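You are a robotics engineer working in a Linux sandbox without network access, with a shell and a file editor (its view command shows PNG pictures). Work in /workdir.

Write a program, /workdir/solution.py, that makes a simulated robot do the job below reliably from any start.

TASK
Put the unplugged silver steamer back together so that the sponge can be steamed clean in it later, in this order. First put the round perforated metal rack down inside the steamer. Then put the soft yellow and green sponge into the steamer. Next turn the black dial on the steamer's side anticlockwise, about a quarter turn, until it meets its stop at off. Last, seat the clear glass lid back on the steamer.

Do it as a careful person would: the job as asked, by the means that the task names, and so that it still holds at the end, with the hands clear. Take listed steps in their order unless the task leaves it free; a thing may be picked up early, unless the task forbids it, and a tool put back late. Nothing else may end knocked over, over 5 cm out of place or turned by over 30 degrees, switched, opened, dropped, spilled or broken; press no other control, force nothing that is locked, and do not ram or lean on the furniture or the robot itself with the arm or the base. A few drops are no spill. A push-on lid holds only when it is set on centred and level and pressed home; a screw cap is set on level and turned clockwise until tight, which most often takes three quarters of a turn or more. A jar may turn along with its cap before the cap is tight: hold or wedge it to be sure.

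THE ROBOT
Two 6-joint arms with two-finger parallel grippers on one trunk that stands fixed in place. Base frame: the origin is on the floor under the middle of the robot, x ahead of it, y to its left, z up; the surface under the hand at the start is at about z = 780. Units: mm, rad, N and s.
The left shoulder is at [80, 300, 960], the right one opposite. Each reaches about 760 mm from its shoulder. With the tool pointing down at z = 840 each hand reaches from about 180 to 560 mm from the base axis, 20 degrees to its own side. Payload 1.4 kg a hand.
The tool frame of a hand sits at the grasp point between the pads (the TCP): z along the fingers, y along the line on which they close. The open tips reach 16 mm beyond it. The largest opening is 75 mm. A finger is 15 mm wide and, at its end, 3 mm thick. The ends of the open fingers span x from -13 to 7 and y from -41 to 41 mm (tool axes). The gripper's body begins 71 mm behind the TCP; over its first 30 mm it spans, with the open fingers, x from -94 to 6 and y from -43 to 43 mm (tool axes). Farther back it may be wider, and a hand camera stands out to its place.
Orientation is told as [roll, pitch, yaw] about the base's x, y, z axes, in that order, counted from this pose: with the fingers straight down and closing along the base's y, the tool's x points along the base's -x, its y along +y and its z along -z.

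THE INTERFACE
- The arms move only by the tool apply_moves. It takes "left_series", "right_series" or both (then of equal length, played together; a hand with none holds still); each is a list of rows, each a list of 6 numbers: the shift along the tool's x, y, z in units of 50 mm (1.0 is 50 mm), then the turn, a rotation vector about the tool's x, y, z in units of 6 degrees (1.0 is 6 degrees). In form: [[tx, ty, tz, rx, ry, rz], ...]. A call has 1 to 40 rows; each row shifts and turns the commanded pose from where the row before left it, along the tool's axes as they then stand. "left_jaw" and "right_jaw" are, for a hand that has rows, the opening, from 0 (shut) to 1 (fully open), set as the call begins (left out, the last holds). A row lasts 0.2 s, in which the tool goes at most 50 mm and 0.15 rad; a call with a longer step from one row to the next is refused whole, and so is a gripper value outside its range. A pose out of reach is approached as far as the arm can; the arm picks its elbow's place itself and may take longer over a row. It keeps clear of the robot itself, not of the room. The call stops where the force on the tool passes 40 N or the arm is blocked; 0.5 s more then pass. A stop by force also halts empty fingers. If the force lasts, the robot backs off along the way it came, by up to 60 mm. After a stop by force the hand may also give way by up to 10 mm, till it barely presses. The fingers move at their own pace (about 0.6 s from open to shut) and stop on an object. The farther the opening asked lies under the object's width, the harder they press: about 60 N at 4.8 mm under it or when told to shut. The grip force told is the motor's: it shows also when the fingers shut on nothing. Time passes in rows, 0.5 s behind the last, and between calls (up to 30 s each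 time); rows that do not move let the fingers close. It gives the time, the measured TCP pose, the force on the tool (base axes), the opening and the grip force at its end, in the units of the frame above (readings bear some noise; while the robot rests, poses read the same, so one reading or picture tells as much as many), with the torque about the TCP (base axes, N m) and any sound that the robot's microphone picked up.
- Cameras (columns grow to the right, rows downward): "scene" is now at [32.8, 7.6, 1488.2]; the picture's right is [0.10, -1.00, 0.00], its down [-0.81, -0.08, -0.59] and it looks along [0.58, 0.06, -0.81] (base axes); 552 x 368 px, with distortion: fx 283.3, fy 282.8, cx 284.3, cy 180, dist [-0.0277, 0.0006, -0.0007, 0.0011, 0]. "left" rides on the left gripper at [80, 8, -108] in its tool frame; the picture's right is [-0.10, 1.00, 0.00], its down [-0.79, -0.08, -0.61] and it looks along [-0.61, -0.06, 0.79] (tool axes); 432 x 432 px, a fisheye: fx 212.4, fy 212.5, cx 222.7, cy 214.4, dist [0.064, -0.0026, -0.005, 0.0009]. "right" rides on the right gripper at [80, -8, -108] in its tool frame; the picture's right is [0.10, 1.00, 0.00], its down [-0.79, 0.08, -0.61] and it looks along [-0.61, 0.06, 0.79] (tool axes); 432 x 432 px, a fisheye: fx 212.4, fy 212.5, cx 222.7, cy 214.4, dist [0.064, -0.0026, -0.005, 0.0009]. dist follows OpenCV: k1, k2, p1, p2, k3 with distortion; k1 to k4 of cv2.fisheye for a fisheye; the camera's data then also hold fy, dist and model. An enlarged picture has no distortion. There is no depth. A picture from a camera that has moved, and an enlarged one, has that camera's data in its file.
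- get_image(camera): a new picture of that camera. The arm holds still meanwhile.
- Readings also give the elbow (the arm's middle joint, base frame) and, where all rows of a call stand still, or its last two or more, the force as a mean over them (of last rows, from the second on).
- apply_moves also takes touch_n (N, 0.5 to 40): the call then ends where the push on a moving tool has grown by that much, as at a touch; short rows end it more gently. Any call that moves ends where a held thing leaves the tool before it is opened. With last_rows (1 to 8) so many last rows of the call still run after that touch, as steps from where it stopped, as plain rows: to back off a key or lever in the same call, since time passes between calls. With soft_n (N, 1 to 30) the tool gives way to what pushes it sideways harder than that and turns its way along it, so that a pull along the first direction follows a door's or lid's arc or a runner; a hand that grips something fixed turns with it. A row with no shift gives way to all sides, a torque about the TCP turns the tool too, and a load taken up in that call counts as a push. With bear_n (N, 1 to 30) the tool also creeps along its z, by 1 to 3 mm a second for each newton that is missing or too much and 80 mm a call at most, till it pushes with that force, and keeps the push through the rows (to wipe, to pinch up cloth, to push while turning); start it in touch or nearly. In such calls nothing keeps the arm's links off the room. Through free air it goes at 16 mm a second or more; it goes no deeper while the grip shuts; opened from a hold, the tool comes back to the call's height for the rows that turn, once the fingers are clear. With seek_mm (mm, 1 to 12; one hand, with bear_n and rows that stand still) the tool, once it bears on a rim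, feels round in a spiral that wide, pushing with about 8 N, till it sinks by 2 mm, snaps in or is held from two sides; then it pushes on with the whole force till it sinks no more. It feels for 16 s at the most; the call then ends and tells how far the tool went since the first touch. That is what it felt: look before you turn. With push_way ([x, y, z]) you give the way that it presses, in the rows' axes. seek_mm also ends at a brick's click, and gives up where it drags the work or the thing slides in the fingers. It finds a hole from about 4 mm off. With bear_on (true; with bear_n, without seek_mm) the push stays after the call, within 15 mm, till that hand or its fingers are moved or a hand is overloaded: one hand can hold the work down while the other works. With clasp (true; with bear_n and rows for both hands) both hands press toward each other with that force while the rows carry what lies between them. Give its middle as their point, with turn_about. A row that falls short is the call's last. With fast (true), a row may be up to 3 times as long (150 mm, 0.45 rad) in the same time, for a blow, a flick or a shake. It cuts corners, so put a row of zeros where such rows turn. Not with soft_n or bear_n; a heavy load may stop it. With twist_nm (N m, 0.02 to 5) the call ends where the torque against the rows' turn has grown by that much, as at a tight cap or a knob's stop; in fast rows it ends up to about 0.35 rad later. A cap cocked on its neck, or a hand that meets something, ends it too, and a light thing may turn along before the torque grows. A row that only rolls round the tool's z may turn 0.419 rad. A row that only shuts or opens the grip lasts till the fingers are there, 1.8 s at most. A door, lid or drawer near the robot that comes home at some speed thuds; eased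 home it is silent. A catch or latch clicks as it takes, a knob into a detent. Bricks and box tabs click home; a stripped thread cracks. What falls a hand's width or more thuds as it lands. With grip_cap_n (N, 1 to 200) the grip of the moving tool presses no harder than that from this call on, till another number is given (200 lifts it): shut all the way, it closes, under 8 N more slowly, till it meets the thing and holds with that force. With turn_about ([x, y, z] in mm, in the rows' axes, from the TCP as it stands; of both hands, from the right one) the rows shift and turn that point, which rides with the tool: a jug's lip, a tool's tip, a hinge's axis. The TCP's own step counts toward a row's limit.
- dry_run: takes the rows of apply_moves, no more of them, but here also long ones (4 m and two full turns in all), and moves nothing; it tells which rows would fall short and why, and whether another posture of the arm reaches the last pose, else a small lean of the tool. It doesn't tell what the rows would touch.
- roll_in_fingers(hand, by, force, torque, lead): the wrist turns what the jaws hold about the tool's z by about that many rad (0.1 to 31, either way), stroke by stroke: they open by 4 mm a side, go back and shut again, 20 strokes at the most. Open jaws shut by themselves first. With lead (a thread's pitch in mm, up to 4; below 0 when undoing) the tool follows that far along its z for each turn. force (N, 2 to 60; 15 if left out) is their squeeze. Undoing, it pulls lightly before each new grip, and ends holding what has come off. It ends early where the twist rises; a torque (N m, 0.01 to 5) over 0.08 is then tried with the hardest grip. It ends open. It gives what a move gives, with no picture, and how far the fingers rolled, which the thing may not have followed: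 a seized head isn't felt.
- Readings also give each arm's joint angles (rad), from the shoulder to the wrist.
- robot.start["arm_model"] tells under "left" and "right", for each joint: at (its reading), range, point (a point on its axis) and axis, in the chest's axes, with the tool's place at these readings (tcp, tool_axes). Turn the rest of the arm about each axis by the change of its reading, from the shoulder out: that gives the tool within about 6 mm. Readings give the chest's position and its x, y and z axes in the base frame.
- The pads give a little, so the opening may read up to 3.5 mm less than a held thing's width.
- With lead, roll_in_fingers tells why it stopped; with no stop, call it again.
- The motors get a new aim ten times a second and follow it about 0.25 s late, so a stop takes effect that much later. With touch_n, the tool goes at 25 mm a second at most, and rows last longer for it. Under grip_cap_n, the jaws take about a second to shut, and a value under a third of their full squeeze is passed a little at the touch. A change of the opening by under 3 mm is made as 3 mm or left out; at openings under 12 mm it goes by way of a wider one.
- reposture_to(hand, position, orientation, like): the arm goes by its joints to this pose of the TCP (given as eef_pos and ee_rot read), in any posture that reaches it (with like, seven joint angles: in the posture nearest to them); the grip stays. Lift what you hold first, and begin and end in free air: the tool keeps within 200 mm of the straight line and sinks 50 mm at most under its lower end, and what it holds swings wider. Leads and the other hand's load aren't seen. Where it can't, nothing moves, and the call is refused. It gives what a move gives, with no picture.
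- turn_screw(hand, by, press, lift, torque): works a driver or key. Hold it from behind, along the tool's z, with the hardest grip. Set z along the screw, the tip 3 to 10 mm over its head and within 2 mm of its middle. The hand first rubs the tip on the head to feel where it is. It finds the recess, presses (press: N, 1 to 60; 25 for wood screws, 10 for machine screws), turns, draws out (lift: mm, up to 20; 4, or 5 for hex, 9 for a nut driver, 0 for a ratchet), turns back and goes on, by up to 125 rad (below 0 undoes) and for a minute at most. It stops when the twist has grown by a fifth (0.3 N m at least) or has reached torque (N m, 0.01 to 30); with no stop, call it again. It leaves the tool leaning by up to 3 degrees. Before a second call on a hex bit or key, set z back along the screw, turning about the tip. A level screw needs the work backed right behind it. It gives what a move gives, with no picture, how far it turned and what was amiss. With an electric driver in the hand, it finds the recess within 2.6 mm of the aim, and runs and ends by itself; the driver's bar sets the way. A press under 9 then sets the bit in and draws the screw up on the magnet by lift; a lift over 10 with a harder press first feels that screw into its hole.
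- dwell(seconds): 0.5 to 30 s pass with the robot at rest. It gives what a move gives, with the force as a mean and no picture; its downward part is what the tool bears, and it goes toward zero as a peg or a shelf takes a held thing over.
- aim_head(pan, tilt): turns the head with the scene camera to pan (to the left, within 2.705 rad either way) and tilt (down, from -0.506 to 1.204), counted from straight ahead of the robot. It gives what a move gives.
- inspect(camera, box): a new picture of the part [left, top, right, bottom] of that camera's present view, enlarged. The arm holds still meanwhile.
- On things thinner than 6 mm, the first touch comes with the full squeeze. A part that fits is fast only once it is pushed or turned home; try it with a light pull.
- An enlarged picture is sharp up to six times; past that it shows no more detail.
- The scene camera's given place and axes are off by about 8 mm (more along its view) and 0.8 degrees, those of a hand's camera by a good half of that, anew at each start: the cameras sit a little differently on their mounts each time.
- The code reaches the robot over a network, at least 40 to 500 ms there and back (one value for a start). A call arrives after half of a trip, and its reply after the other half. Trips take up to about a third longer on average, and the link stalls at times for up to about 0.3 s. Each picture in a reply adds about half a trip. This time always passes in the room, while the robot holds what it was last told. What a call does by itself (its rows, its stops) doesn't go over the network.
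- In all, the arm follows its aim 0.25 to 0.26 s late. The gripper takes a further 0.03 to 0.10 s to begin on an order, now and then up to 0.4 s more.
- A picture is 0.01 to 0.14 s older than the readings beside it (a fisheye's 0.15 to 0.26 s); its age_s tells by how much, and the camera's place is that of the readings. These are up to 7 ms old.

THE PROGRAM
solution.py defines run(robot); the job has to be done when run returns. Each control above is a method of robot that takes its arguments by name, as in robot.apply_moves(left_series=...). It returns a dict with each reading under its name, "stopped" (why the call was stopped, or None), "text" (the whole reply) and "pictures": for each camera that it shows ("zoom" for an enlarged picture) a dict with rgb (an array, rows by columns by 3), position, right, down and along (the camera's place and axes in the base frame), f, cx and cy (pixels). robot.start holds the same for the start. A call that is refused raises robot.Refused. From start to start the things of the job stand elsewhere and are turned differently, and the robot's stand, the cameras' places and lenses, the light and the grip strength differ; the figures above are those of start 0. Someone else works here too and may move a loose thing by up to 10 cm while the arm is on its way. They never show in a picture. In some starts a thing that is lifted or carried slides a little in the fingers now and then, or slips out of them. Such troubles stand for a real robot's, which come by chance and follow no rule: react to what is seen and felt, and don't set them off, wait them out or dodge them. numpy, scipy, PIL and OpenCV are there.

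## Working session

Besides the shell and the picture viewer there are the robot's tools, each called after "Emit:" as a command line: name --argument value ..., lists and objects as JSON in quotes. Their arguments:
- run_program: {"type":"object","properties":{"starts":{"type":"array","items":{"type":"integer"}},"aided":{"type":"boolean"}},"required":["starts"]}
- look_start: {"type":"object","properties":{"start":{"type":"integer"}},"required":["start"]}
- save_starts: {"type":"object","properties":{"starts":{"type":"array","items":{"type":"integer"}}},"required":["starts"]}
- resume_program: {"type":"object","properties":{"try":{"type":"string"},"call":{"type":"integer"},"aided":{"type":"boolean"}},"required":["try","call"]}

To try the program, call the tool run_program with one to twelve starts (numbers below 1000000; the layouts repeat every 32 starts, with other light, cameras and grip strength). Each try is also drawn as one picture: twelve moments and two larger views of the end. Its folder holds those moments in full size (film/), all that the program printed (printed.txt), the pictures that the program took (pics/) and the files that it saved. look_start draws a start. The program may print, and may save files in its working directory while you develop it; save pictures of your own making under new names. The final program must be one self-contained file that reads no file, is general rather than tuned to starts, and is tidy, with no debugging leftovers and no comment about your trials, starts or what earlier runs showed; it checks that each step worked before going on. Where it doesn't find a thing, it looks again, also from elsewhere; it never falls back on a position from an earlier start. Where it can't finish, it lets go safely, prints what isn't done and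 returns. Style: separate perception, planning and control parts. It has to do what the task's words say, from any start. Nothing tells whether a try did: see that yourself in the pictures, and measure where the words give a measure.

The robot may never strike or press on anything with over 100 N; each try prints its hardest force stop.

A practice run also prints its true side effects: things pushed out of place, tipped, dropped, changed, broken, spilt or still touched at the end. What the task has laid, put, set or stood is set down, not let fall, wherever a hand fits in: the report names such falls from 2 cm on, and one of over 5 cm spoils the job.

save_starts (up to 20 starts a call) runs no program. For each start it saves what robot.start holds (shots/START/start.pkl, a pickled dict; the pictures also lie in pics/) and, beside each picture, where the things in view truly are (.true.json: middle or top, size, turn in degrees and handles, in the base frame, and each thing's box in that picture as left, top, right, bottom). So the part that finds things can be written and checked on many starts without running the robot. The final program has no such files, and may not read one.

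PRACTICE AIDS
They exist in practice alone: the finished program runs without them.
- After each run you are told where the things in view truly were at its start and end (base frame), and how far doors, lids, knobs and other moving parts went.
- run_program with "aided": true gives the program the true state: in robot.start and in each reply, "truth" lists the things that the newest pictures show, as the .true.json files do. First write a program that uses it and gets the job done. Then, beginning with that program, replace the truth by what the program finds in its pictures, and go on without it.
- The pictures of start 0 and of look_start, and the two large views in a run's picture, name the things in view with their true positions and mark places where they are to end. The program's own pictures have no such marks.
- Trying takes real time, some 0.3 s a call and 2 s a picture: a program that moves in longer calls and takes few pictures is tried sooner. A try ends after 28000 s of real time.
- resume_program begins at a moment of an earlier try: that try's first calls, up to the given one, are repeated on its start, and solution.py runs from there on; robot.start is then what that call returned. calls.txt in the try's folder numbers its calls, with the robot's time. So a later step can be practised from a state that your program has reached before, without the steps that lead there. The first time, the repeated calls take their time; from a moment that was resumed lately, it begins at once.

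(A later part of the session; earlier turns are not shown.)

```bash
cd /workdir; cat src/b_things.py src/c_plan.py
```

```text
def sponge_outline():
    """The far edges of the green top, and on the near sides the seam under the green and the lower edge."""
    parts = []
    for out, along, reach, half in ((X, Y, 46.5, 24), (-X, Y, 46.5, 24), (Y, X, 31.5, 39), (-Y, X, 31.5, 39)):
        for side, middle in ((-out, out * 1.5 + Z * 15.7), (out, Z * 10.4), (out, -out * 0.7 - Z * 14.5)):
            middle = middle + out * reach
            parts.append(seen_from(side, segment(middle - along * half, middle + along * half, 10)))
    return np.vstack(parts)


RACK_EDGE = ring(RACK_RADIUS, count=90)
HOLE_CENTRES = np.vstack([heading(np.arange(count) * 2 * math.pi / count - rad(17.2)) * radius
                          for count, radius in ((6, 18), (12, 34), (18, 50), (24, 66))])
RACK_HOLES = np.vstack([ring(4, count=4, centre=centre, phase=i) for i, centre in enumerate(HOLE_CENTRES)])
STEAMER_RIM = np.vstack([ring(107.7, -0.6, bulge=1.5), ring(93.1, -1.7, bulge=1.5)])
STEAMER_HANDLES = np.vstack([seen_from(Y * side + Z * 0.6, rectangle(half, 11, np.array([0, reach * side, height]), 3, 6))
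                             for side in (-1, 1) for half, reach, height in ((34.5, 119.5, -30), (36.5, 123, -43))])
FINGER_OUTLINE_OFFSET = np.array([1.2, -0.8, -3.3])
LID_RIM = np.vstack([ring(106.6, 13, bulge=1.5), ring(94.2, 16.7, phase=0.04, bulge=1.5),
                     seen_from_inside(ring(87, 6.5, 48, bulge=1.5))])
LID_OUTLINE = np.vstack([LID_RIM, ring(22, 56, 36)])
DIAL_OUTLINE = np.vstack([ring(35.5, -13, 60), ring(15.5, count=30), rectangle(16.2, 4.6, Z * 10, 1.5),
                          *(segment([7, y, 10], [16, y, 10], 10) for y in (-1.2, 1.2))])


def dark_inside(view, frames):
    return -view.contrast(view.pale, frames, disc(80), ring(101, count=24)[:, 0])


def pale_plate(view, frames):
    return view.contrast(view.pale, frames, disc(76), ring(92, count=24)[:, 0])


def dark_knob(view, frames):
    return -view.contrast(view.pale, frames, disc(17, 56, 12), ring(36, 56, 16)[:, 0])


def white_pointer(view, frames):
    stripe = np.linspace([8, 0, 10], [15, 0, 10], 4)
    return view.contrast(view.pale, frames, stripe, np.vstack([stripe + 3 * Y, stripe - 3 * Y]))


def sponge_colour(view, frames):
    return 0.5 * view.contrast(view.spongy, frames, disc(1, count=24) * [44, 28, 0] + Z * 15, ring(68, 5, 16)[:, 0])


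class Shape:
    """How a thing looks: a coarse outline to find it by, a fine one to measure it by, and a cue of its shades.

    The fine outline repeats with the period; the coarse one is tried at so many turns within it.
    """

    def __init__(self, coarse, fine, cue, period, turns=1):
        self.coarse, self.fine, self.cue, self.period, self.turns = coarse, fine, cue, period, turns

    def candidates(self, view, height, count=3):
        """The likeliest places of the thing anywhere on the table."""
        x, y = np.meshgrid(np.arange(150.0, 800, 6), np.arange(-600.0, 600, 6))
        frames = frame(np.c_[x.ravel(), y.ravel(), np.full(x.size, height)])
        likely = frames[np.argsort(-self.cue(view, frames))[:1500], None]
        likely = (likely @ turns_about_z(self.period, self.turns)).reshape(-1, 4, 4)
        return peaks(view, likely, view.support(likely, self.coarse, 1.6) + self.cue(view, likely), 15, count)

    def measure(self, view, guess, reach, lean, depth=14.0, turned=False):
        """The thing's frame near a guess and its support; with turned, the guess says nothing of its turn."""
        starts = guess @ turns_about_z(self.period, self.turns if turned else 1)
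        T = max((fit(view, self.coarse, T, reach, depth, [lean, lean, 0.15], count=300) for T in starts), key=lambda found: found[1])[0]
        if turned:
            frames = T @ turns_about_z(self.period, round(self.period / rad(1.5)))
            T = frames[np.argmax(view.support(frames, self.fine, 2.0))]
        return fit(view, self.fine, T, 2.0, depth / 2, [lean / 2, lean / 2, 0.06], None, (2.8, 2.0, 1.3), 60)


SHAPES = {'steamer': Shape(STEAMER_RIM, np.vstack([STEAMER_RIM, STEAMER_HANDLES]), dark_inside, math.pi, 6),
          'rack': Shape(RACK_EDGE, np.vstack([RACK_EDGE, RACK_HOLES]), pale_plate, math.pi / 3),
          'sponge': Shape(sponge_outline(), sponge_outline(), sponge_colour, math.pi, 10),
          'lid': Shape(LID_OUTLINE, LID_OUTLINE, dark_knob, math.pi / 2, 3),
          'dial': Shape(DIAL_OUTLINE, DIAL_OUTLINE, None, math.pi),
          'held lid': Shape(LID_RIM, LID_RIM, None, math.pi / 2, 3)}


def finger_outline(opening):
    edges = (((7, 2.2, 14), (7, 7.4, -14), 10), ((7, 11.3, -22), (7, 23, -52), 10),
             ((-9.1, 0, 14), (-27.7, 0, -12), 6), ((7, 0.3, 15.8), (7, 2.2, 15.8), 2))
    return np.vstack([segment((a + Y * opening / 2) * [1, side, 1], (b + Y * opening / 2) * [1, side, 1], count)
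                      for side in (-1, 1) for a, b, count in edges])


def mount_error(view, tool, opening):
    """The shift, in tool axes, from where a hand camera is said to sit to where its own fingers show it to be."""
    seen, support = fit(view, finger_outline(opening), tool, 6.0, 6.0, 0.0)
    return FINGER_OUTLINE_OFFSET - origin(np.linalg.inv(tool) @ seen), support


def levelling(camera, rack):
    """The correction of the scene camera that makes the rack, as it was seen, stand level on the table."""
    turn = rotation(np.cross(axis(rack, 2), Z))
    sight = turn @ (origin(rack) - origin(camera))
    way = unit(sight) - Z
    shift = way * (RESTING_Z['rack'] - origin(camera)[2] - sight[2]) / way[2]
    return frame(origin(camera) + shift, turn) @ frame(-origin(camera))


def upright(T, height):
    return frame(origin(T) * [1, 1, 0] + Z * height, rotation(Z * azimuth(axis(T, 0))))


def legs_shown(view, rack):
    """How well a view from the side shows legs where the rack's frame has them."""
    legs = np.vstack([segment(out * 56 - Z * 12, out * 47 - Z * 52, 14) for out in heading(np.arange(3) * 2 * math.pi / 3)])
    across = unit(np.cross(origin(rack) - origin(view.camera), Z))
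    shifts = np.arange(-7.0, 7.1, 0.5)[:, None] * across
    return float(np.max(sum(view.support(moved(rack, shifts + across * side), legs, 1.5) for side in (-2.2, 2.2))) / 2)


def rack_inside(view, steamer):
    """The rack's frame in the steamer, at any lean that it can rest at, found by its holes; and its support."""
    middle = origin(steamer) - Z * (POT_DEPTH - RACK_HEIGHT - 2)
    scale, shade = view.pixels_per_mm(middle), np.log(view.brightness + 0.02)
    spots = np.tanh(12 * (cv2.GaussianBlur(shade, (0, 0), 5.5 * scale) - cv2.GaussianBlur(shade, (0, 0), 2.4 * scale)))

    def on_holes(view, frames):
        return view.sample(spots, place(frames, HOLE_CENTRES)).mean(-1)

    leans = [heading(way) * lean for lean in np.radians(np.arange(0, 57, 7))
             for way in np.linspace(0, 2 * math.pi, 1 + int(45 * lean), endpoint=False)]
    span = np.arange(-21, 22, 3.5)
    shifts = np.array([[x, y, 0] for x in span for y in span])
    starts = []
    for lean in leans:
        near = shifts[norm(shifts) < 9 + 18 * norm(lean)]
        frames = (frame(middle + near, rotation(lean))[:, None] @ turns_about_z(math.pi / 3, 15)).reshape(-1, 4, 4)
        scores = on_holes(view, frames)
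        starts.append((scores.max(), frames[np.argmax(scores)]))
    starts.sort(key=lambda start: -start[0])
    fits = [fit(view, SHAPES['rack'].fine, T, 3.0, 10.0, [0.08, 0.08, 0.05], on_holes, (2.0, 1.3, 1.3), 60) for _, T in starts[:8]]
    return max(fits, key=lambda fit: fit[1])


def sponge_inside(view, steamer):
    """How much of the sponge's colour shows on the rack in the steamer, in areas of the sponge's face."""
    plate = steamer @ frame(-Z * (POT_DEPTH - RACK_HEIGHT - SPONGE_HALF[2]))
    share = (view.sample(view.spongy, place(plate[None], disc(85, count=600))) > 0.4).mean()
    return float(share * math.pi * 85 ** 2 / (4 * SPONGE_HALF[0] * SPONGE_HALF[1]))


def dial_turn(view, dial):
    """The turn of the dial's pointer anticlockwise from level, judged against the zero mark; and its support."""
    fits = [fit(view, DIAL_OUTLINE, dial @ spin(turn), 40.0, 20.0, [0.14, 0.14, 0.14], white_pointer)
            for turn in np.radians(range(-15, 106, 15))]
    bar, support = max(fits, key=lambda found: found[1] + white_pointer(view, found[0][None])[0])
    turns = azimuth(axis(np.linalg.inv(dial) @ bar, 0)) + np.radians(range(-9, 10))
    zero = np.array([0, 27.7, -13])
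    digit, beside = zero + ring(1, count=12)[:, 0] * [1.4, 2.3, 0], zero + np.outer([-3.2, 0, 3.2], X)
    return turns[np.argmax(view.contrast(view.pale, bar @ spin(-turns), digit, beside))], support

# ---------------------------------------------------------------- planning

def corner(a, b):
    """Signed distance to the region where both signed distances are negative."""
    return np.hypot(np.maximum(a, 0), np.maximum(b, 0)) + np.minimum(np.maximum(a, b), 0)


def distance_to(name, thing, points):
    x, y, z = np.moveaxis((points - origin(thing)) @ thing[:3, :3], -1, 0)
    r = np.hypot(x, y)
    if name == 'steamer':
        wall = corner(np.maximum(r - RIM_OUTER + np.minimum(-0.03 * z, 4), RIM_INNER + 0.04 * z - r), z)
        return np.minimum(wall, corner(corner(np.abs(np.abs(y) - 118) - 17, np.abs(x) - 38), np.abs(z + 38) - 10))
    if name == 'dial':
        return corner(r - 17, np.abs(z + 3) - 13)
    if name == 'sponge':
        return corner(corner(np.abs(x) - SPONGE_HALF[0], np.abs(y) - SPONGE_HALF[1]), np.abs(z) - SPONGE_HALF[2])
    if name == 'rack':
        return corner(r - RACK_RADIUS, z)
    return np.minimum(corner(r - LID_RADIUS, z - 38 + 24 * (r / LID_RADIUS) ** 2), corner(r - 22, z - 63))


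def limb_distance(points, start, end):
    limb, offset = (end - start)[:, None], points - start[:, None]
    share = np.clip((offset * limb).sum(-1) / (limb * limb).sum(-1), 0, 1)[..., None]
    return norm(offset - share * limb)


def hand_spheres(opening, side):
    """Spheres (x, y, z, radius) that cover the fingers, the gripper and its camera, in the tool frame."""
    spheres = [[-44, 0, z, 31] for z in (-110, -130, -150)] + [[-82, 0, -104, 14], [-44, 0, -170, 38]]
    spheres += [[x, side * 6, -128, 8] for x in range(-5, 75, 12)] + [[88, side * 8, -128, 21]]
    finger_edges = (((6, 1.5, 13), (6, 5, -15)), ((6, 9, -26), (6, 25, -58)), ((-6, 1.5, 13), (-30, 5, -12)),
                    ((-45, 9, -24), (-90, 25, -59)), ((6, 25, -66), (-90, 25, -66)))
    for sign in (-1, 1):
        for a, b in finger_edges:
            spheres += [[x, sign * (y + opening / 2), z, 2] for x, y, z in np.linspace(a, b, 4)]
        spheres += [[x, sign * 39, z, 4] for x in (2, -21, -44, -67, -90) for z in (-75, -92)]
        spheres += [[x, sign * 14, z, 4] for x in (2, -90) for z in (-75, -92)]
    spheres = np.array(spheres, float)
    spheres[:, 3] += 4 + 0.04 * norm(spheres[:, :3])
    return spheres


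def load_spheres(name, hold):
    """Spheres that cover a thing held at the given frame within the tool frame."""
    around = heading(np.arange(24) * math.pi / 12)
    if name == 'rack':
        legs = around[::8]
        points = np.vstack([around * RACK_RADIUS, legs * 52 - Z * 30, legs * 46 - Z * 57])
    elif name == 'lid':
        points = around * LID_RADIUS
    else:
        points = np.array([[x, y, z] for x in (-1, 0, 1) for y in (-1, 1) for z in (-1, 1)]) * SPONGE_HALF
    return np.c_[place(hold, points), np.full(len(points), 4.5)]


class Arm:
    """Kinematics of one arm. Its bias takes a pose as the motors read it to the pose that the cameras see."""

    JOINTS = [0, 1, 3, 4, 5, 6]
    STIFFNESS = 1000 * np.array([80, 80, 55, 17, 10, 10])

    def __init__(self, start, name):
        model, chest = start['arm_model'][name], np.array(start['chest position'])
        at, point, span, axes = (np.array(model[key], float)[self.JOINTS] for key in ('at', 'point', 'range', 'axis'))
        self.side = 1 if name == 'left' else -1
        self.at, self.points = at, point + chest
        self.crosses = [np.cross(np.eye(3), unit(a)) for a in axes]
        self.end = frame(model['tcp'] + chest, Rotation.from_matrix(np.array(model['tool_axes']).T).as_matrix())
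        self.hard_limits, self.limits = span.T + [[0.01], [-0.01]], span.T + [[0.08], [-0.08]]
        self.hard_limits[0, 2], self.limits[0, 2] = 0.4, 0.6
        self.forget_bias()

    def forget_bias(self):
        self.bias_shift, self.bias_turn = np.zeros(3), np.zeros(3)

    def biased(self, reading):
        return moved(reading, self.bias_shift, self.bias_turn)

    def set_bias(self, reading, seen):
        self.bias_shift, self.bias_turn = origin(seen) - origin(reading), turn_between(reading, seen)

    def chain(self, q):
        """Tool frames, as they would be read, and joint places for a stack of postures."""
        R, t, joints = np.tile(np.eye(3), (len(q), 1, 1)), np.zeros((len(q), 3)), []
        for i, K in enumerate(self.crosses):
            joints.append(R @ self.points[i] + t)
            angle = (q[:, i] - self.at[i])[:, None, None]
            R = R @ (np.eye(3) + np.sin(angle) * K + (1 - np.cos(angle)) * (K @ K))
            t = joints[-1] - R @ self.points[i]
        return frame(t, R) @ self.end, np.stack(joints, 1)

    def tool(self, q):
        return self.biased(self.chain(q[None])[0][0])

    def body(self, q, spheres):
        """Tool frames; centres and radii of spheres that cover the hand and the arm; their distance to the robot."""
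        reading, joints = self.chain(q)
        shoulder, elbow, wrist, knuckle = np.moveaxis(joints[:, 1:5], 1, 0)
        forearm = [wrist + (elbow - wrist) * share for share in np.linspace(0, 1, 6)]
        limbs = np.stack([knuckle, (knuckle + wrist) / 2, *forearm], 1)
        own = np.concatenate([place(reading, spheres[:, :3]), limbs], 1)
        distance = corner(own[..., 0] - TRUNK_FRONT, own[..., 2] - TRUNK_TOP)
        distance[:, :-6] = np.minimum(distance[:, :-6], limb_distance(own[:, :-6], shoulder, elbow) - 65)
        T = self.biased(reading)
        points = np.concatenate([place(T, spheres[:, :3]), limbs + self.bias_shift], 1)
        return T, points, np.r_[spheres[:, 3], 45, 45, [52] * 6], distance

    def give(self, q, force):
        """How far the soft joints must be led for the tool to exert a force."""
        places = origin(self.chain(q + 1e-4 * np.eye(7, 6, -1))[0])
        return (places[1:] - places[0]) / 1e-4 @ force / self.STIFFNESS

    def bearing(self, point):
        return azimuth(point - self.points[0])

    def reach(self, thing):
        return norm((origin(thing) - self.points[1])[..., :2])

    def seeds(self, point, count=12, roll=0.0, spread=2.0):
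        """Postures to start a search from: toward a point, with the tool rolled by about so much."""
        swing, last = -self.side * self.bearing(point), -self.side * roll
        return np.random.default_rng(0).uniform([swing - 0.3, 0.2, 0.5, 0.0, 0.9, last - spread],
                                                [swing + 0.3, 1.0, 1.6, 1.2, 2.2, last + spread], (count, 6))

    def solve(self, residual, seeds, rounds=40):
        """Least squares over the joints from several seeds at once; returns the postures and misfits, best first."""
        low, high = self.limits
        q = np.clip(np.atleast_2d(seeds), low, high)
        damping, r = np.full(len(q), 300.0), residual(q)
        for _ in range(rounds):
            nudged = residual((q[:, None] + 1e-4 * np.eye(6)).reshape(-1, 6)).reshape(len(q), 6, -1)
            J = (nudged - r[:, None]) / 1e-4
            slope = (J @ r[..., None])[..., 0]
            free = ~(((q <= low) & (slope > 0)) | ((q >= high) & (slope < 0)))
            J = J * free[..., None]
            normal = J @ J.transpose(0, 2, 1) + damping[:, None, None] * np.eye(6)
            step = -np.linalg.solve(normal, (slope * free)[..., None])[..., 0]
            trial = np.clip(q + step * np.minimum(1, 0.4 / (np.abs(step).max(1, keepdims=True) + 1e-9)), low, high)
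            trial_r = residual(trial)
            better = norm(trial_r) < norm(r)
            q[better], r[better] = trial[better], trial_r[better]
            damping = np.clip(np.where(better, damping / 3, damping * 5), 1e-2, 1e9)
            if np.abs(step).max() < 2e-4:
                break
        order = np.argsort(norm(r))
        return q[order], norm(r)[order]


def pose_goal(target, stiffness=100.0):
    """Residuals that draw the tool to a frame; the stiffness weighs turns against shifts."""
    return lambda T: columns(origin(T) - origin(target), stiffness * (T - target)[:, :3, :3].reshape(-1, 9))


class Planner:
    """Finds postures and paths for one arm, with a given opening and load, among given things."""

    def __init__(self, arm, things, opening, load=None, without=None, margin=0.0):
        self.arm, self.load, self.margin = arm, load, margin
        self.things = {name: thing for name, thing in things.items() if name != without}
        self.spheres = hand_spheres(opening, arm.side)
        if load is not None:
            self.spheres = np.vstack([self.spheres, load_spheres(*load)])

    def gaps(self, q):
        """Tool frames, and how far each sphere of the arm is from the nearest thing."""
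        T, points, radii, distance = self.arm.body(q, self.spheres)
        distance = np.minimum(distance, points[..., 2] - TABLE_Z - np.clip(0.1 * norm(points - origin(T)[:, None]) - 7, -5, 10))
        for name, thing in self.things.items():
            distance = np.minimum(distance, distance_to(name, thing, points))
        return T, distance - radii - self.margin

    def posture(self, goal, seeds, near=None):
        """The posture that best meets a goal and keeps clear; and its misfit."""
        def residual(q):
            T, gaps = self.gaps(q)
            return columns(goal(T), 2 * np.minimum(gaps, 0), 20 * (q - (q if near is None else near)))

        if np.ndim(seeds) == 2:
            seeds = np.vstack([seeds, self.arm.solve(lambda q: goal(self.arm.biased(self.arm.chain(q)[0])), seeds, 8)[0]])
        postures, misfits = self.arm.solve(residual, seeds)
        return postures[0], float(misfits[0])

    def track(self, goals, q):
        """Postures that meet one goal after another, each near the one before; and the worst misfit."""
        path, worst = [], 0.0
        for goal in goals:
            q, misfit = self.posture(goal, q, near=q)
            path.append(q)
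            worst = max(worst, misfit)
        return path, worst

    def line(self, q, shift, stiffness=60.0):
        """Postures that shift the tool along a straight line; and the worst misfit."""
        start, count = self.arm.tool(q), max(math.ceil(norm(shift) / 20), 1)
        return self.track([pose_goal(moved(start, shift * (i + 1) / count), stiffness) for i in range(count)], q)

    def route(self, start, end, berth=40.0):
        """A path through free air: the straight one in joint space, bent where it passes too near to something."""
        share = np.linspace(0, 1, 21)[1:, None]

        def paths(bends):
            bent = np.sin(math.pi * share) * bends[:, None, :6] + np.sin(2 * math.pi * share) * bends[:, None, 6:]
            return np.clip(start + share * (end - start) + bent, *self.arm.hard_limits)

        def score(bends):
            gaps = self.gaps(paths(bends).reshape(-1, 6))[1].min(1).reshape(len(bends), -1)
            crowding = np.maximum(berth - gaps, 0) ** 2 + 20 * np.maximum(8 - gaps, 0) ** 2
            return -crowding.mean(1) - 400 * norm(bends) ** 2

        bends = np.zeros(12)
        if score(bends[None])[0] < -10:
            bends = search(score, bends, [0.25] * 6 + [0.12] * 6, rounds=12, count=64)[0]
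        return list(paths(bends[None])[0])


def plan_rest(arm):
    """A posture swung out to the side, clear of the work and of the scene camera's view."""
    bearing = arm.side * rad(62)
    target = frame(arm.points[0] * [1, 1, 0] + heading(bearing) * 370 + Z * 1010, tool_axes(bearing, rad(60)))
    return Planner(arm, {}, 75).posture(pose_goal(target), arm.seeds(origin(target), 4))[0]


def plan_look(planner, point, eye):
    """A posture from which the hand camera, as near to the given eye as it gets, sees a point past the fingers."""
    side = planner.arm.side
    lens, gaze = np.array([[80.0, 8.0 * side, -108.0]]), unit([-0.35, -0.04 * side, 0.94])

    def goal(T):
        camera = place(T, lens)[:, 0]
        return columns(0.25 * (camera - eye), 70 * (T[:, :3, :3] @ gaze - unit(point - camera)))
    return planner.posture(goal, planner.arm.seeds(point))
```

```bash
cd /workdir; cat src/c_steps.py src/d_hand.py
```

```text
OUT_OF_REACH = 40.0
RACK_STAND_OFF = 68.0


def held(hold, goal):
    """Turns a goal for a held thing's frames into one for the tool's."""
    return lambda T: goal(T @ hold)


def level_goal(point, stiffness=150.0):
    return lambda T: columns(origin(T) - point, stiffness * (axis(T, 2) - Z))


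def plan_grasp(planner, goals, seeds, back, up):
    """Of several goals with their costs, the one that is best to reach and to leave.

    Returns its index, the grasp's posture and the posture that stands off from it.
    """
    plans = []
    for index, (goal, cost) in enumerate(goals):
        if plans and cost > min(plan[0] for plan in plans):
            continue
        q, misfit = planner.posture(goal, seeds)
        way, worst = planner.line(q, -back * axis(planner.arm.tool(q), 2) + up * Z)
        plans.append((cost + misfit + worst, misfit, index, q, way[-1]))
    _, misfit, *plan = min(plans, key=lambda plan: plan[0])
    if misfit > OUT_OF_REACH:
        raise Trouble('it is out of reach')
    return plan


def plan_steamer_place(arms, things):
    """The nearest place that the steamer can be slid to and where both arms reach down to its floor."""
    x, y = np.meshgrid(*[np.arange(-200.0, 201, 5)] * 2)
    shifts = np.c_[x.ravel(), y.ravel(), np.zeros(x.size)]
    way = moved(things['steamer'], np.multiply.outer(np.linspace(0, 1, 9), shifts))
    cost = norm(shifts) + sum(10 * np.maximum(arm.reach(way[-1]) - DEEP_REACH + 30, 0) for arm in arms)
    for name in things.keys() - {'steamer', 'dial'}:
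        room = apart(way, things[name]) - RADIUS[name] - RADIUS['steamer']
        cost += 30 * np.maximum(np.minimum(room[0], 0) - room.min(0), 0)
    return origin(way[-1, np.argmin(cost)])


def rim_goal(steamer, way):
    """The fingers straddle the rim where it faces a way, and dip along it with the camera underneath."""
    point = origin(steamer) + way * (RIM_INNER + RIM_OUTER) / 2 - Z * 12
    return lambda T: columns(origin(T) - point, 120 * (axis(T, 1) - way * np.sign(way[1])), 40 * (axis(T, 2)[:, 2] + 0.8))


def plan_rim_approach(planner, steamer, way, seeds):
    """Postures that bring the open fingers down over the rim."""
    q, misfit = planner.posture(rim_goal(steamer, way), seeds)
    if misfit > OUT_OF_REACH:
        raise Trouble("the steamer's rim is out of reach")
    return planner.line(q, Z * 35 - 70 * axis(planner.arm.tool(q), 2))[0][::-1] + [q]


def plan_set_down(planner, hold, spot, q):
    """Postures that lower a held thing, upright, till it bears lightly on a spot of the table."""
    goals = [held(hold, level_goal(spot + Z * lift)) for lift in (-4, 12, 30, 55, 80)]
    return planner.track(goals, planner.track([held(hold, level_goal(spot + Z * 80))], q)[0][0])[0][::-1]


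def rack_hold(arm, leg, slant=rad(35)):
    """The rack in the fingers: a leg lies so far round from the pinch, its middle at a slant from the tool's z."""
    toward = np.array([math.sin(slant), 0, math.cos(slant)])
    x = np.array([math.sin(leg - slant), 0, -math.cos(leg - slant)])
    up = -arm.side * Y
    return frame(60 * toward, np.c_[x, np.cross(up, x), up])


def pinch_goal(rack, hold):
    """The fingers pinch the plate's edge, one above the other; they may dip where the hand needs room."""
    target = rack @ np.linalg.inv(hold)
    return lambda T: columns(origin(T) - origin(target), 120 * (axis(T, 0) - axis(target, 0)),
                             30 * (axis(T, 2) - axis(target, 2) + 0.1 * Z))


def plan_rack_grasp(planner, rack):
    """Returns the rack's frame by the leg to grasp it near, its hold, and the grasp's posture."""
    choices = []
    for leg, cost in ((25, 0), (34, 2), (-35, 4), (43, 6), (-44, 8), (55, 16)):
        for turned in rack @ turns_about_z(2 * math.pi, 3):
            hold = rack_hold(planner.arm, rad(leg))
            aside = abs(wrap(azimuth(axis(turned @ np.linalg.inv(hold), 2)) - planner.arm.bearing(origin(rack))))
            choices += [(turned, hold, cost + 3 * aside)] * int(aside < rad(80))
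    choices.sort(key=lambda choice: choice[2])
    seeds = planner.arm.seeds(origin(rack), 6, -planner.arm.side * math.pi / 2, 0.3)
    index, grasp, _ = plan_grasp(planner, [(pinch_goal(*c[:2]), c[2]) for c in choices], seeds, RACK_STAND_OFF, 0)
    return *choices[index][:2], grasp


def plan_rack_approach(planner, rack, hold, q):
    """Postures that slide the open fingers, level, from clear of the plate over its edge."""
    grasp = planner.posture(pinch_goal(rack, hold), q)[0]
    return planner.line(grasp, -RACK_STAND_OFF * unit(axis(planner.arm.tool(grasp), 2) * [1, 1, 0]))[0][::-1] + [grasp]


def plan_entry(planner, goal, depth, seeds):
    """Postures that lower the load straight down by a depth to a goal in the steamer; and their misfit."""
    hold, steamer = planner.load[1], planner.things['steamer']
    q, misfit = planner.posture(held(hold, lambda T: columns(goal(T), np.maximum(apart(T, steamer) - 65, 0))), seeds)
    low = planner.arm.tool(q) @ hold

    def raised(lift):
        return held(hold, lambda T: columns((origin(T - low) - Z * lift) * [0.6, 0.6, 1],
                                            60 * (axis(T, 2) - axis(low, 2)), 8 * (axis(T, 0) - axis(low, 0))))

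    return planner.track([raised(lift) for lift in range(20, depth + 1, 20)], q)[0][::-1] + [q], misfit


def plan_rack_entry(planner, seeds=None):
    """The rack goes in nearly on edge, as the hand holds it by its rim, and comes to stand on the steamer's floor."""
    rim = origin(planner.things['steamer'])

    def standing(R):
        lean = tilt(R)
        lowest = origin(R)[:, 2] - RACK_RADIUS * np.sin(np.minimum(lean, math.pi / 2))
        return columns(0.7 * (lowest - rim[2] + POT_DEPTH), 0.2 * (origin(R) - rim)[:, :2], 14 * (lean - rad(60)),
                       57 * np.maximum(lean - rad(82), 0), 12 * (axis(R, 2)[:, 0] + 0.55))

    return plan_entry(planner, standing, 220, planner.arm.seeds(rim, 12, 0.0, 0.5) if seeds is None else seeds)


def plan_rack_press(planner, rack):
    """Postures that bring the shut fingertips in and press the rack's raised leg down; and how far they stay short."""
    rim, way = origin(planner.things['steamer']), unit(axis(rack, 0) * [1, 1, 0])
    plate = rim - Z * (POT_DEPTH - RACK_HEIGHT)

    def tip(T):
        return origin(T) + 15 * axis(T, 2)

    def pressed(T):
        out, aside, up = np.array([way, np.cross(Z, way), Z]) @ (tip(T) - plate).T
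        return columns(0.05 * (out - 48), outside(out, 45, 66), 0.4 * aside, 0.3 * up,
                       200 * np.maximum(axis(T, 2)[:, 2] + 0.55, 0))

    q = planner.posture(pressed, planner.arm.seeds(rim, 16))[0]
    end = tip(planner.arm.tool(q))
    start = origin(rack) + axis(rack, 0) * ((end - rim) @ way) + Z * 15
    above = (start + rim) / 2 * [1, 1, 0] + Z * (rim[2] + 45)
    points = np.vstack([np.linspace(end, start, 5)[1:], np.linspace(start, above, 5)[1:]])
    path = planner.track([lambda T, point=point: (tip(T) - point) * [1, 1, 0.6] for point in points], q)[0]
    return path[::-1] + [q], end[2] - plate[2]


def sponge_hold(dip):
    """The sponge in the fingers, taken near one end with the tool dipping so much; the rest extends under the camera."""
    return np.linalg.inv(frame([24, 0, 6], tool_axes(0.0, dip)))


def plan_sponge_entry(planner, seeds=None):
    """The sponge goes in as level as the hand can hold it there, till it bears lightly on the rack."""
    rim = origin(planner.things['steamer'])
    corners = np.array([[x, y, z] for x in (-1, 1) for y in (-1, 1) for z in (-1, 1)]) * SPONGE_HALF
    plate = rim[2] - POT_DEPTH + RACK_HEIGHT

    def lying(S):
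        return columns(place(S, corners)[..., 2].min(1) - plate + 6, 0.15 * (origin(S) - rim)[:, :2],
                       8 * axis(S, 0)[:, 2], 30 * axis(S, 1)[:, 2], 80 * np.maximum(tilt(S) - rad(62), 0))

    return plan_entry(planner, lying, 180, planner.arm.seeds(rim, 8, 0.0, 0.4) if seeds is None else seeds)


def dial_goal(dial, turn, off=0.0):
    """The pads lie on the dial's bar as it stands after a turn; the fingers may lean within the bar's plane."""
    bar = dial @ spin(turn)
    tip = np.array([[7.0, 0, 15], [-7, 0, 15], [-24, 0, -8]])

    def goal(T):
        local = np.linalg.inv(bar) @ T
        corners = place(local, tip)
        pad = corners[:, :2].mean(1) - 4 * axis(local, 2)
        across = axis(local, 1)
        return columns(0.5 * pad[:, 0], pad[:, 1], corners[..., 2].min(1) - 1 - off,
                       120 * across[:, 0], 45 * across[:, 2], 12 * (axis(local, 2) + Z),
                       60 * np.maximum(axis(local, 2)[:, 2] + 0.7, 0), 100 * np.maximum(axis(T, 2)[:, 2] + 0.17, 0))
    return goal


def plan_dial(planner, dial, start):
    """Postures that come in to the dial, those that turn it a little past its stop, and their worst misfit."""
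    plans, end = [], DIAL_OFF + rad(12)
    for roll in (-math.pi / 2, math.pi / 2):
        seeds = planner.arm.seeds(origin(dial), 8, roll - start, 0.4)
        q = planner.posture(dial_goal(dial, start), seeds)[0]
        turning, misfit = planner.track([dial_goal(dial, turn) for turn in np.linspace(start, end, 11)], q)
        leaving, worst = planner.track([dial_goal(dial, start, off) for off in (10, 20, 30)], q)
        plans.append((leaving[::-1] + [q], turning, max(misfit, worst)))
    return min(plans, key=lambda plan: plan[2])


def knob_goal(lid, dip):
    """The fingers take the lid's knob from its sides, from any bearing, with the camera underneath."""
    knob = origin(lid) + axis(lid, 2) * KNOB_HEIGHT
    return lambda T: columns(origin(T) - knob, 150 * axis(T, 1)[:, 2], 90 * (axis(T, 2)[:, 2] + math.sin(dip)),
                             90 * (axis(T, 0)[:, 2] + math.cos(dip)))


def plan_lid_seat(planner, hold, lift):
    """The posture that holds the lid level, so far above its seat; and its misfit."""
    home = origin(planner.things['steamer']) + Z * (lift - LID_SKIRT)
    return planner.posture(held(hold, level_goal(home)), planner.arm.seeds(home, 6, 0.0, 0.4))


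# ---------------------------------------------------------------- control

class Link:
    """The robot together with its newest readings."""

    def __init__(self, robot):
        self.robot, self.readings = robot, dict(robot.start)

    def call(self, control, **arguments):
        try:
            reply = getattr(self.robot, control)(**arguments)
        except self.robot.Refused as refusal:
            raise Trouble(f'the robot refused {control}: {refusal}') from None
        self.readings.update(reply)
        return reply

    def play(self, series, jaw=None, **options):
        """Plays the rows of one hand, or of both at once."""
        count = max(map(len, series.values()))
        try:
            for i in range(0, count, 40):
                for hand, rows in series.items():
                    options[f'{hand.name}_series'] = np.pad(rows, [(0, count - len(rows)), (0, 0)])[i:i + 40].tolist()
                    if jaw is not None:
                        options[f'{hand.name}_jaw'] = jaw / 75
                reply = self.call('apply_moves', **options)
                if reply['stopped'] or any('out of reach' in key for key in reply):
                    raise Trouble(f"a move fell short: {reply['stopped'] or 'out of reach'}")
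        except Trouble:
            for hand in series:
                hand.restart()
            raise


class Hand:
    """Moves one arm through postures. The soft joints trail their command, so the command leads by sag and drag."""

    FRICTION = np.radians([0.2, 0.5, 0.4, 0.3, 0.3, 0.3])
    MOST_LEAD = 72.0
    OPENINGS = {'steamer': 52, 'rack': 40, 'sponge': 75, 'dial': 24, 'lid': 70}
    GRIPS = {'steamer': (8, 28), 'rack': (0.8, 6), 'sponge': (12, 67), 'dial': (5, 14), 'lid': (34, 50)}

    def __init__(self, link, name):
        self.link, self.name = link, name
        self.arm = Arm(link.robot.start, name)
        self.load, self.source, self.unclasp, self.way_back = None, None, None, []
        self.restart()

    def read(self, key):
        return self.link.readings[f'{self.name}_{key}']

    def reading(self):
        return frame(self.read('eef_pos'), Rotation.from_euler('xyz', self.read('ee_rot')).as_matrix() * [-1, 1, -1])

    def tool(self):
        return self.arm.biased(self.reading())

    def posture(self):
        return np.array(self.read('joint angles'))[Arm.JOINTS]

    def restart(self):
        """Takes up the command from where the arm is, as the robot does after a stop."""
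        self.aim, self.sag, self.drag = self.reading(), np.zeros(6), np.zeros(6)
        self.goal = self.command = self.posture()

    def rows_through(self, commands, pace):
        """The rows that take the commanded pose through postures, at up to pace mm a row and easing to a halt."""
        way = np.vstack([self.command, *np.linspace([self.command, *commands[:-1]], commands, 9, axis=1)[:, 1:]])
        tools = self.arm.chain(way)[0]
        turns = np.maximum(norm(turn_between(tools[:-1], tools[1:])), 0.7 * norm(np.diff(way, axis=0)))
        marks = np.cumsum(np.r_[0, np.maximum(norm(np.diff(origin(tools), axis=0)), max(200, pace / 0.12) * turns)])
        left = [0.0]
        while left[-1] <= marks[-1]:
            left.append(left[-1] + min(pace, 1.5 + 0.35 * left[-1]))
        aims = self.arm.chain(columns(*(np.interp(marks[-1] - left[-2::-1], marks, joint) for joint in way.T)))[0]
        steps = np.linalg.inv([self.aim, *aims[:-1]]) @ aims
        self.aim, self.command = aims[-1], way[-1]
        return columns(origin(steps) / 50, turn_between(np.eye(4), steps) / rad(6))

    def rows_along(self, path, pace):
        """The rows that bring the arm itself through postures."""
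        commands = []
        for q in path:
            self.drag, self.goal = np.clip(self.drag + 2 * (q - self.goal), -self.FRICTION, self.FRICTION), q
            commands.append(np.clip(q + self.sag + self.drag, *self.arm.hard_limits))
        return self.rows_through(commands, pace)

    def follow(self, path, pace=40.0, jaw=None, **options):
        self.link.play({self: self.rows_along(path, pace)}, jaw, **options)

    def line(self, shift):
        """Postures that shift the tool straight on from its goal, whatever it may touch."""
        return Planner(self.arm, {}, 15).line(self.goal, shift)[0]

    def enter(self, path, pace=15.0, **options):
        """Follows a path into a tight place and notes the way back out."""
        self.way_back = [self.goal, *path[:-1]][::-1] + self.way_back
        self.follow(path, pace, **options)

    def lower(self, path, pace):
        """Enters in stages, trimming the lead between them; gives up where the hand is held back."""
        for stage in (path[:2], *np.array_split(path[2:], math.ceil(len(path[2:]) / 3))):
            self.trim()
            self.enter(list(stage), pace)
            if self.lag()[0][2] < -25:
                raise Trouble(f'something is in the way of the {self.name} hand')

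    def leave(self, pace=20.0):
        """Goes back out the way it came; where that falls short, it skips ahead on the way."""
        while self.way_back:
            try:
                self.follow(self.way_back, pace)
                self.way_back = []
            except Trouble:
                gaps = norm(origin(self.arm.chain(np.array(self.way_back))[0] - self.reading()))
                if len(gaps) == 1 and gaps[0] > 25:
                    raise
                self.way_back = self.way_back[min(np.argmin(gaps) + 1, max(len(gaps) - 1, 1)):]

    def synchronise(self):
        """At rest and empty the arm is where it is commanded; a stop may have shifted that command."""
        if self.load is None and norm(self.lag()[0]) > 6:
            self.aim = self.aim @ np.linalg.inv(self.arm.chain(self.goal[None])[0][0]) @ self.reading()

    def lag(self):
        """The shift and the turn from where the tool is to where it should be."""
        tool, wanted = self.tool(), self.arm.tool(self.goal)
        return origin(wanted) - origin(tool), turn_between(tool, wanted)

    def trim(self):
        """Adds to the lead the least change of the joints that makes up for the lag."""
        goal, now = pose_goal(self.arm.chain(self.goal[None])[0][0]), self.posture()
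        residuals = goal(self.arm.chain(now + 1e-4 * np.eye(7, 6, -1))[0])
        J = (residuals[1:] - residuals[0]) / 1e-4
        change = -np.linalg.solve(J @ J.T + 60 ** 2 * np.eye(6), J @ goal(self.reading()[None])[0])
        self.sag = np.clip(self.sag + change, -0.3, 0.3)
        self.drag = np.clip(self.drag + change, -self.FRICTION, self.FRICTION)

    def bear(self, force, rise=0.0):
        """Leads the command so that the tool bears a weight and rises by so much, as far as the arm allows that lead."""
        spare = self.MOST_LEAD - norm(origin(self.aim - self.reading()))
        self.burden = force + min(rise, spare) / 10
        self.sag = self.arm.give(self.goal, Z * self.burden)

    def settle(self, within=2.5, tries=3):
        for _ in range(tries):
            shift, turn = self.lag()
            if norm(shift) < within and norm(turn) < within / 100:
                break
            self.trim()
            self.follow([self.goal], pace=15.0)

    def set_jaw(self, opening, **options):
        self.link.play({self: np.zeros((3, 6))}, opening, **options)

    def grip(self, force):
        """Shuts the fingers. A first, passing touch of the pads can stop the call; then it is taken up again."""
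        goal, sag = self.goal, self.sag
        try:
            self.set_jaw(0, grip_cap_n=force)
        except Trouble:
            self.sag = sag
            self.follow([goal], 8.0)
            self.set_jaw(0, grip_cap_n=force)

    def let_go(self, opening):
        self.load = self.unclasp = None
        self.set_jaw(opening)

    def holds(self, name):
        return self.GRIPS[name][0] < self.read('opening') < self.GRIPS[name][1]


class Eyes:
    """Takes pictures and finds things in them. The world is the base frame as the levelled scene camera sees it."""

    GAZES = ((0.0, 0.98), (-0.35, 0.9), (0.35, 0.9))
    HALF_SIZE = {'steamer': 150, 'rack': 100, 'sponge': 80, 'lid': 125, 'held lid': 125}
    SCENE_SUPPORT = {'steamer': 0.35, 'rack': 0.5, 'sponge': 0.45, 'lid': 0.42, 'held lid': 0.3}
    HAND_SUPPORT = {'steamer': 0.27, 'rack': 0.25, 'sponge': 0.35, 'lid': 0.2, 'dial': 0.3}
    TURN_TRUST = {'steamer': (1, 1, 0.5), 'rack': 1, 'sponge': (0.4, 0.4, 1), 'lid': (1, 1, 0), 'dial': 0.7}

    def __init__(self, link):
        self.link, self.gaze, self.overview = link, None, None
        self.scene_mount, self.correction = np.eye(4), np.eye(4)
        self.hand_mounts = {'left': np.zeros(3), 'right': np.zeros(3)}

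    def picture(self, camera, correction, around=None, point=None, half=None):
        """A whole picture; or, given one, its enlarged part that spans half so many mm around a point."""
        if around is None:
            return View(self.link.call('get_image', camera=camera)['pictures'][camera], correction)
        size = np.array(around.brightness.shape[::-1])
        reach = np.minimum(half * around.pixels_per_mm(point) * size / size[1], size / 2)
        middle = np.clip(around.project(point), reach, size - reach)
        box = [int(value) for value in np.r_[middle - reach, middle + reach]]
        return View(self.link.call('inspect', camera=camera, box=box)['pictures']['zoom'], correction)

    def survey(self, gaze):
        if gaze != self.gaze:
            self.link.call('aim_head', pan=gaze[0], tilt=gaze[1])
        self.gaze, self.overview = gaze, self.picture('scene', np.eye(4))
        camera = self.overview.camera
        self.overview.camera = camera @ self.scene_mount
        self.correction = self.overview.camera @ np.linalg.inv(camera)

    def close_up(self, point, half):
        """An enlarged scene picture; the head is raised for what is high above the table."""
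        gaze = (0.0, 0.72) if point[2] > TABLE_Z + RIM_HEIGHT + 15 else self.GAZES[0]
        size = np.array([1.0, 1.0]) if self.overview is None else np.array(self.overview.brightness.shape[::-1])
        margin = half * self.overview.pixels_per_mm(point)
        if gaze != self.gaze and norm(outside(self.overview.project(point), margin, size - margin)) > 0:
            self.survey(gaze)
        return self.picture('scene', self.correction, self.overview, point, half)

    def measure(self, name, guess, reach=25.0, lean=0.04, depth=14.0, turned=False):
        """A thing's frame near a guess, by the scene camera; None if it does not show there."""
        view = self.close_up(origin(guess), self.HALF_SIZE[name] + reach / 2)
        T, support = SHAPES[name].measure(view, guess, reach, lean, depth, turned)
        return T if support > self.SCENE_SUPPORT[name] else None

    def find(self, name):
        """A thing's frame anywhere on the table, with other gazes if need be; None if it is not there."""
        for gaze in self.GAZES:
            self.survey(gaze)
            for guess in SHAPES[name].candidates(self.overview, RESTING_Z[name]):
                T = self.measure(name, guess, turned=True)
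                if T is not None:
                    return T
        return None

    def shifted(self, name, thing):
        """A thing's new frame, if it shows, even partly hidden, a little way off its known place; else None."""
        self.survey(self.GAZES[0])
        span = np.arange(-112, 113, 4.0)
        frames = moved(thing, np.array([[x, y, 0] for x in span for y in span]))
        best = frames[np.argmax(self.overview.support(frames, SHAPES[name].coarse, 1.3))]
        T = self.measure(name, best, turned=True) if apart(best, thing) > 9 else None
        return T if T is not None and apart(T, thing) > 8 else None

    def level_by(self, rack):
        if tilt(rack) < rad(4):
            camera = self.overview.camera
            self.scene_mount = self.scene_mount @ np.linalg.inv(camera) @ levelling(camera, rack) @ camera
            self.survey(self.gaze)

    def calibrate(self, hand, picture):
        error, support = mount_error(View(picture), hand.reading(), hand.read('opening'))
        if support > 0.3:
            self.hand_mounts[hand.name] = error

    def hand_view(self, hand, point=None, half=None):
        """The hand camera's picture, placed in the world; enlarged around a point if one is given."""
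        correction = hand.tool() @ frame(self.hand_mounts[hand.name]) @ np.linalg.inv(hand.reading())
        view = self.picture(hand.name, correction)
        return view if point is None else self.picture(hand.name, correction, view, point, half)

    def sight(self, hand, name, thing, reach=40.0):
        """Sets the arm's bias so that its camera sees a thing where it is known to be."""
        view = self.hand_view(hand, origin(thing), 40 + reach) if name == 'dial' else self.hand_view(hand)
        seen, support = SHAPES[name].measure(view, thing, reach, 0.08, reach / 2)
        if support < self.HAND_SUPPORT[name]:
            raise Trouble(f'the {hand.name} hand does not see the {name} where it was')
        turn = rotation(turn_between(seen, thing) * self.TURN_TRUST[name])
        hand.arm.set_bias(hand.reading(), frame(origin(thing), turn) @ frame(-origin(seen)) @ hand.tool())
```

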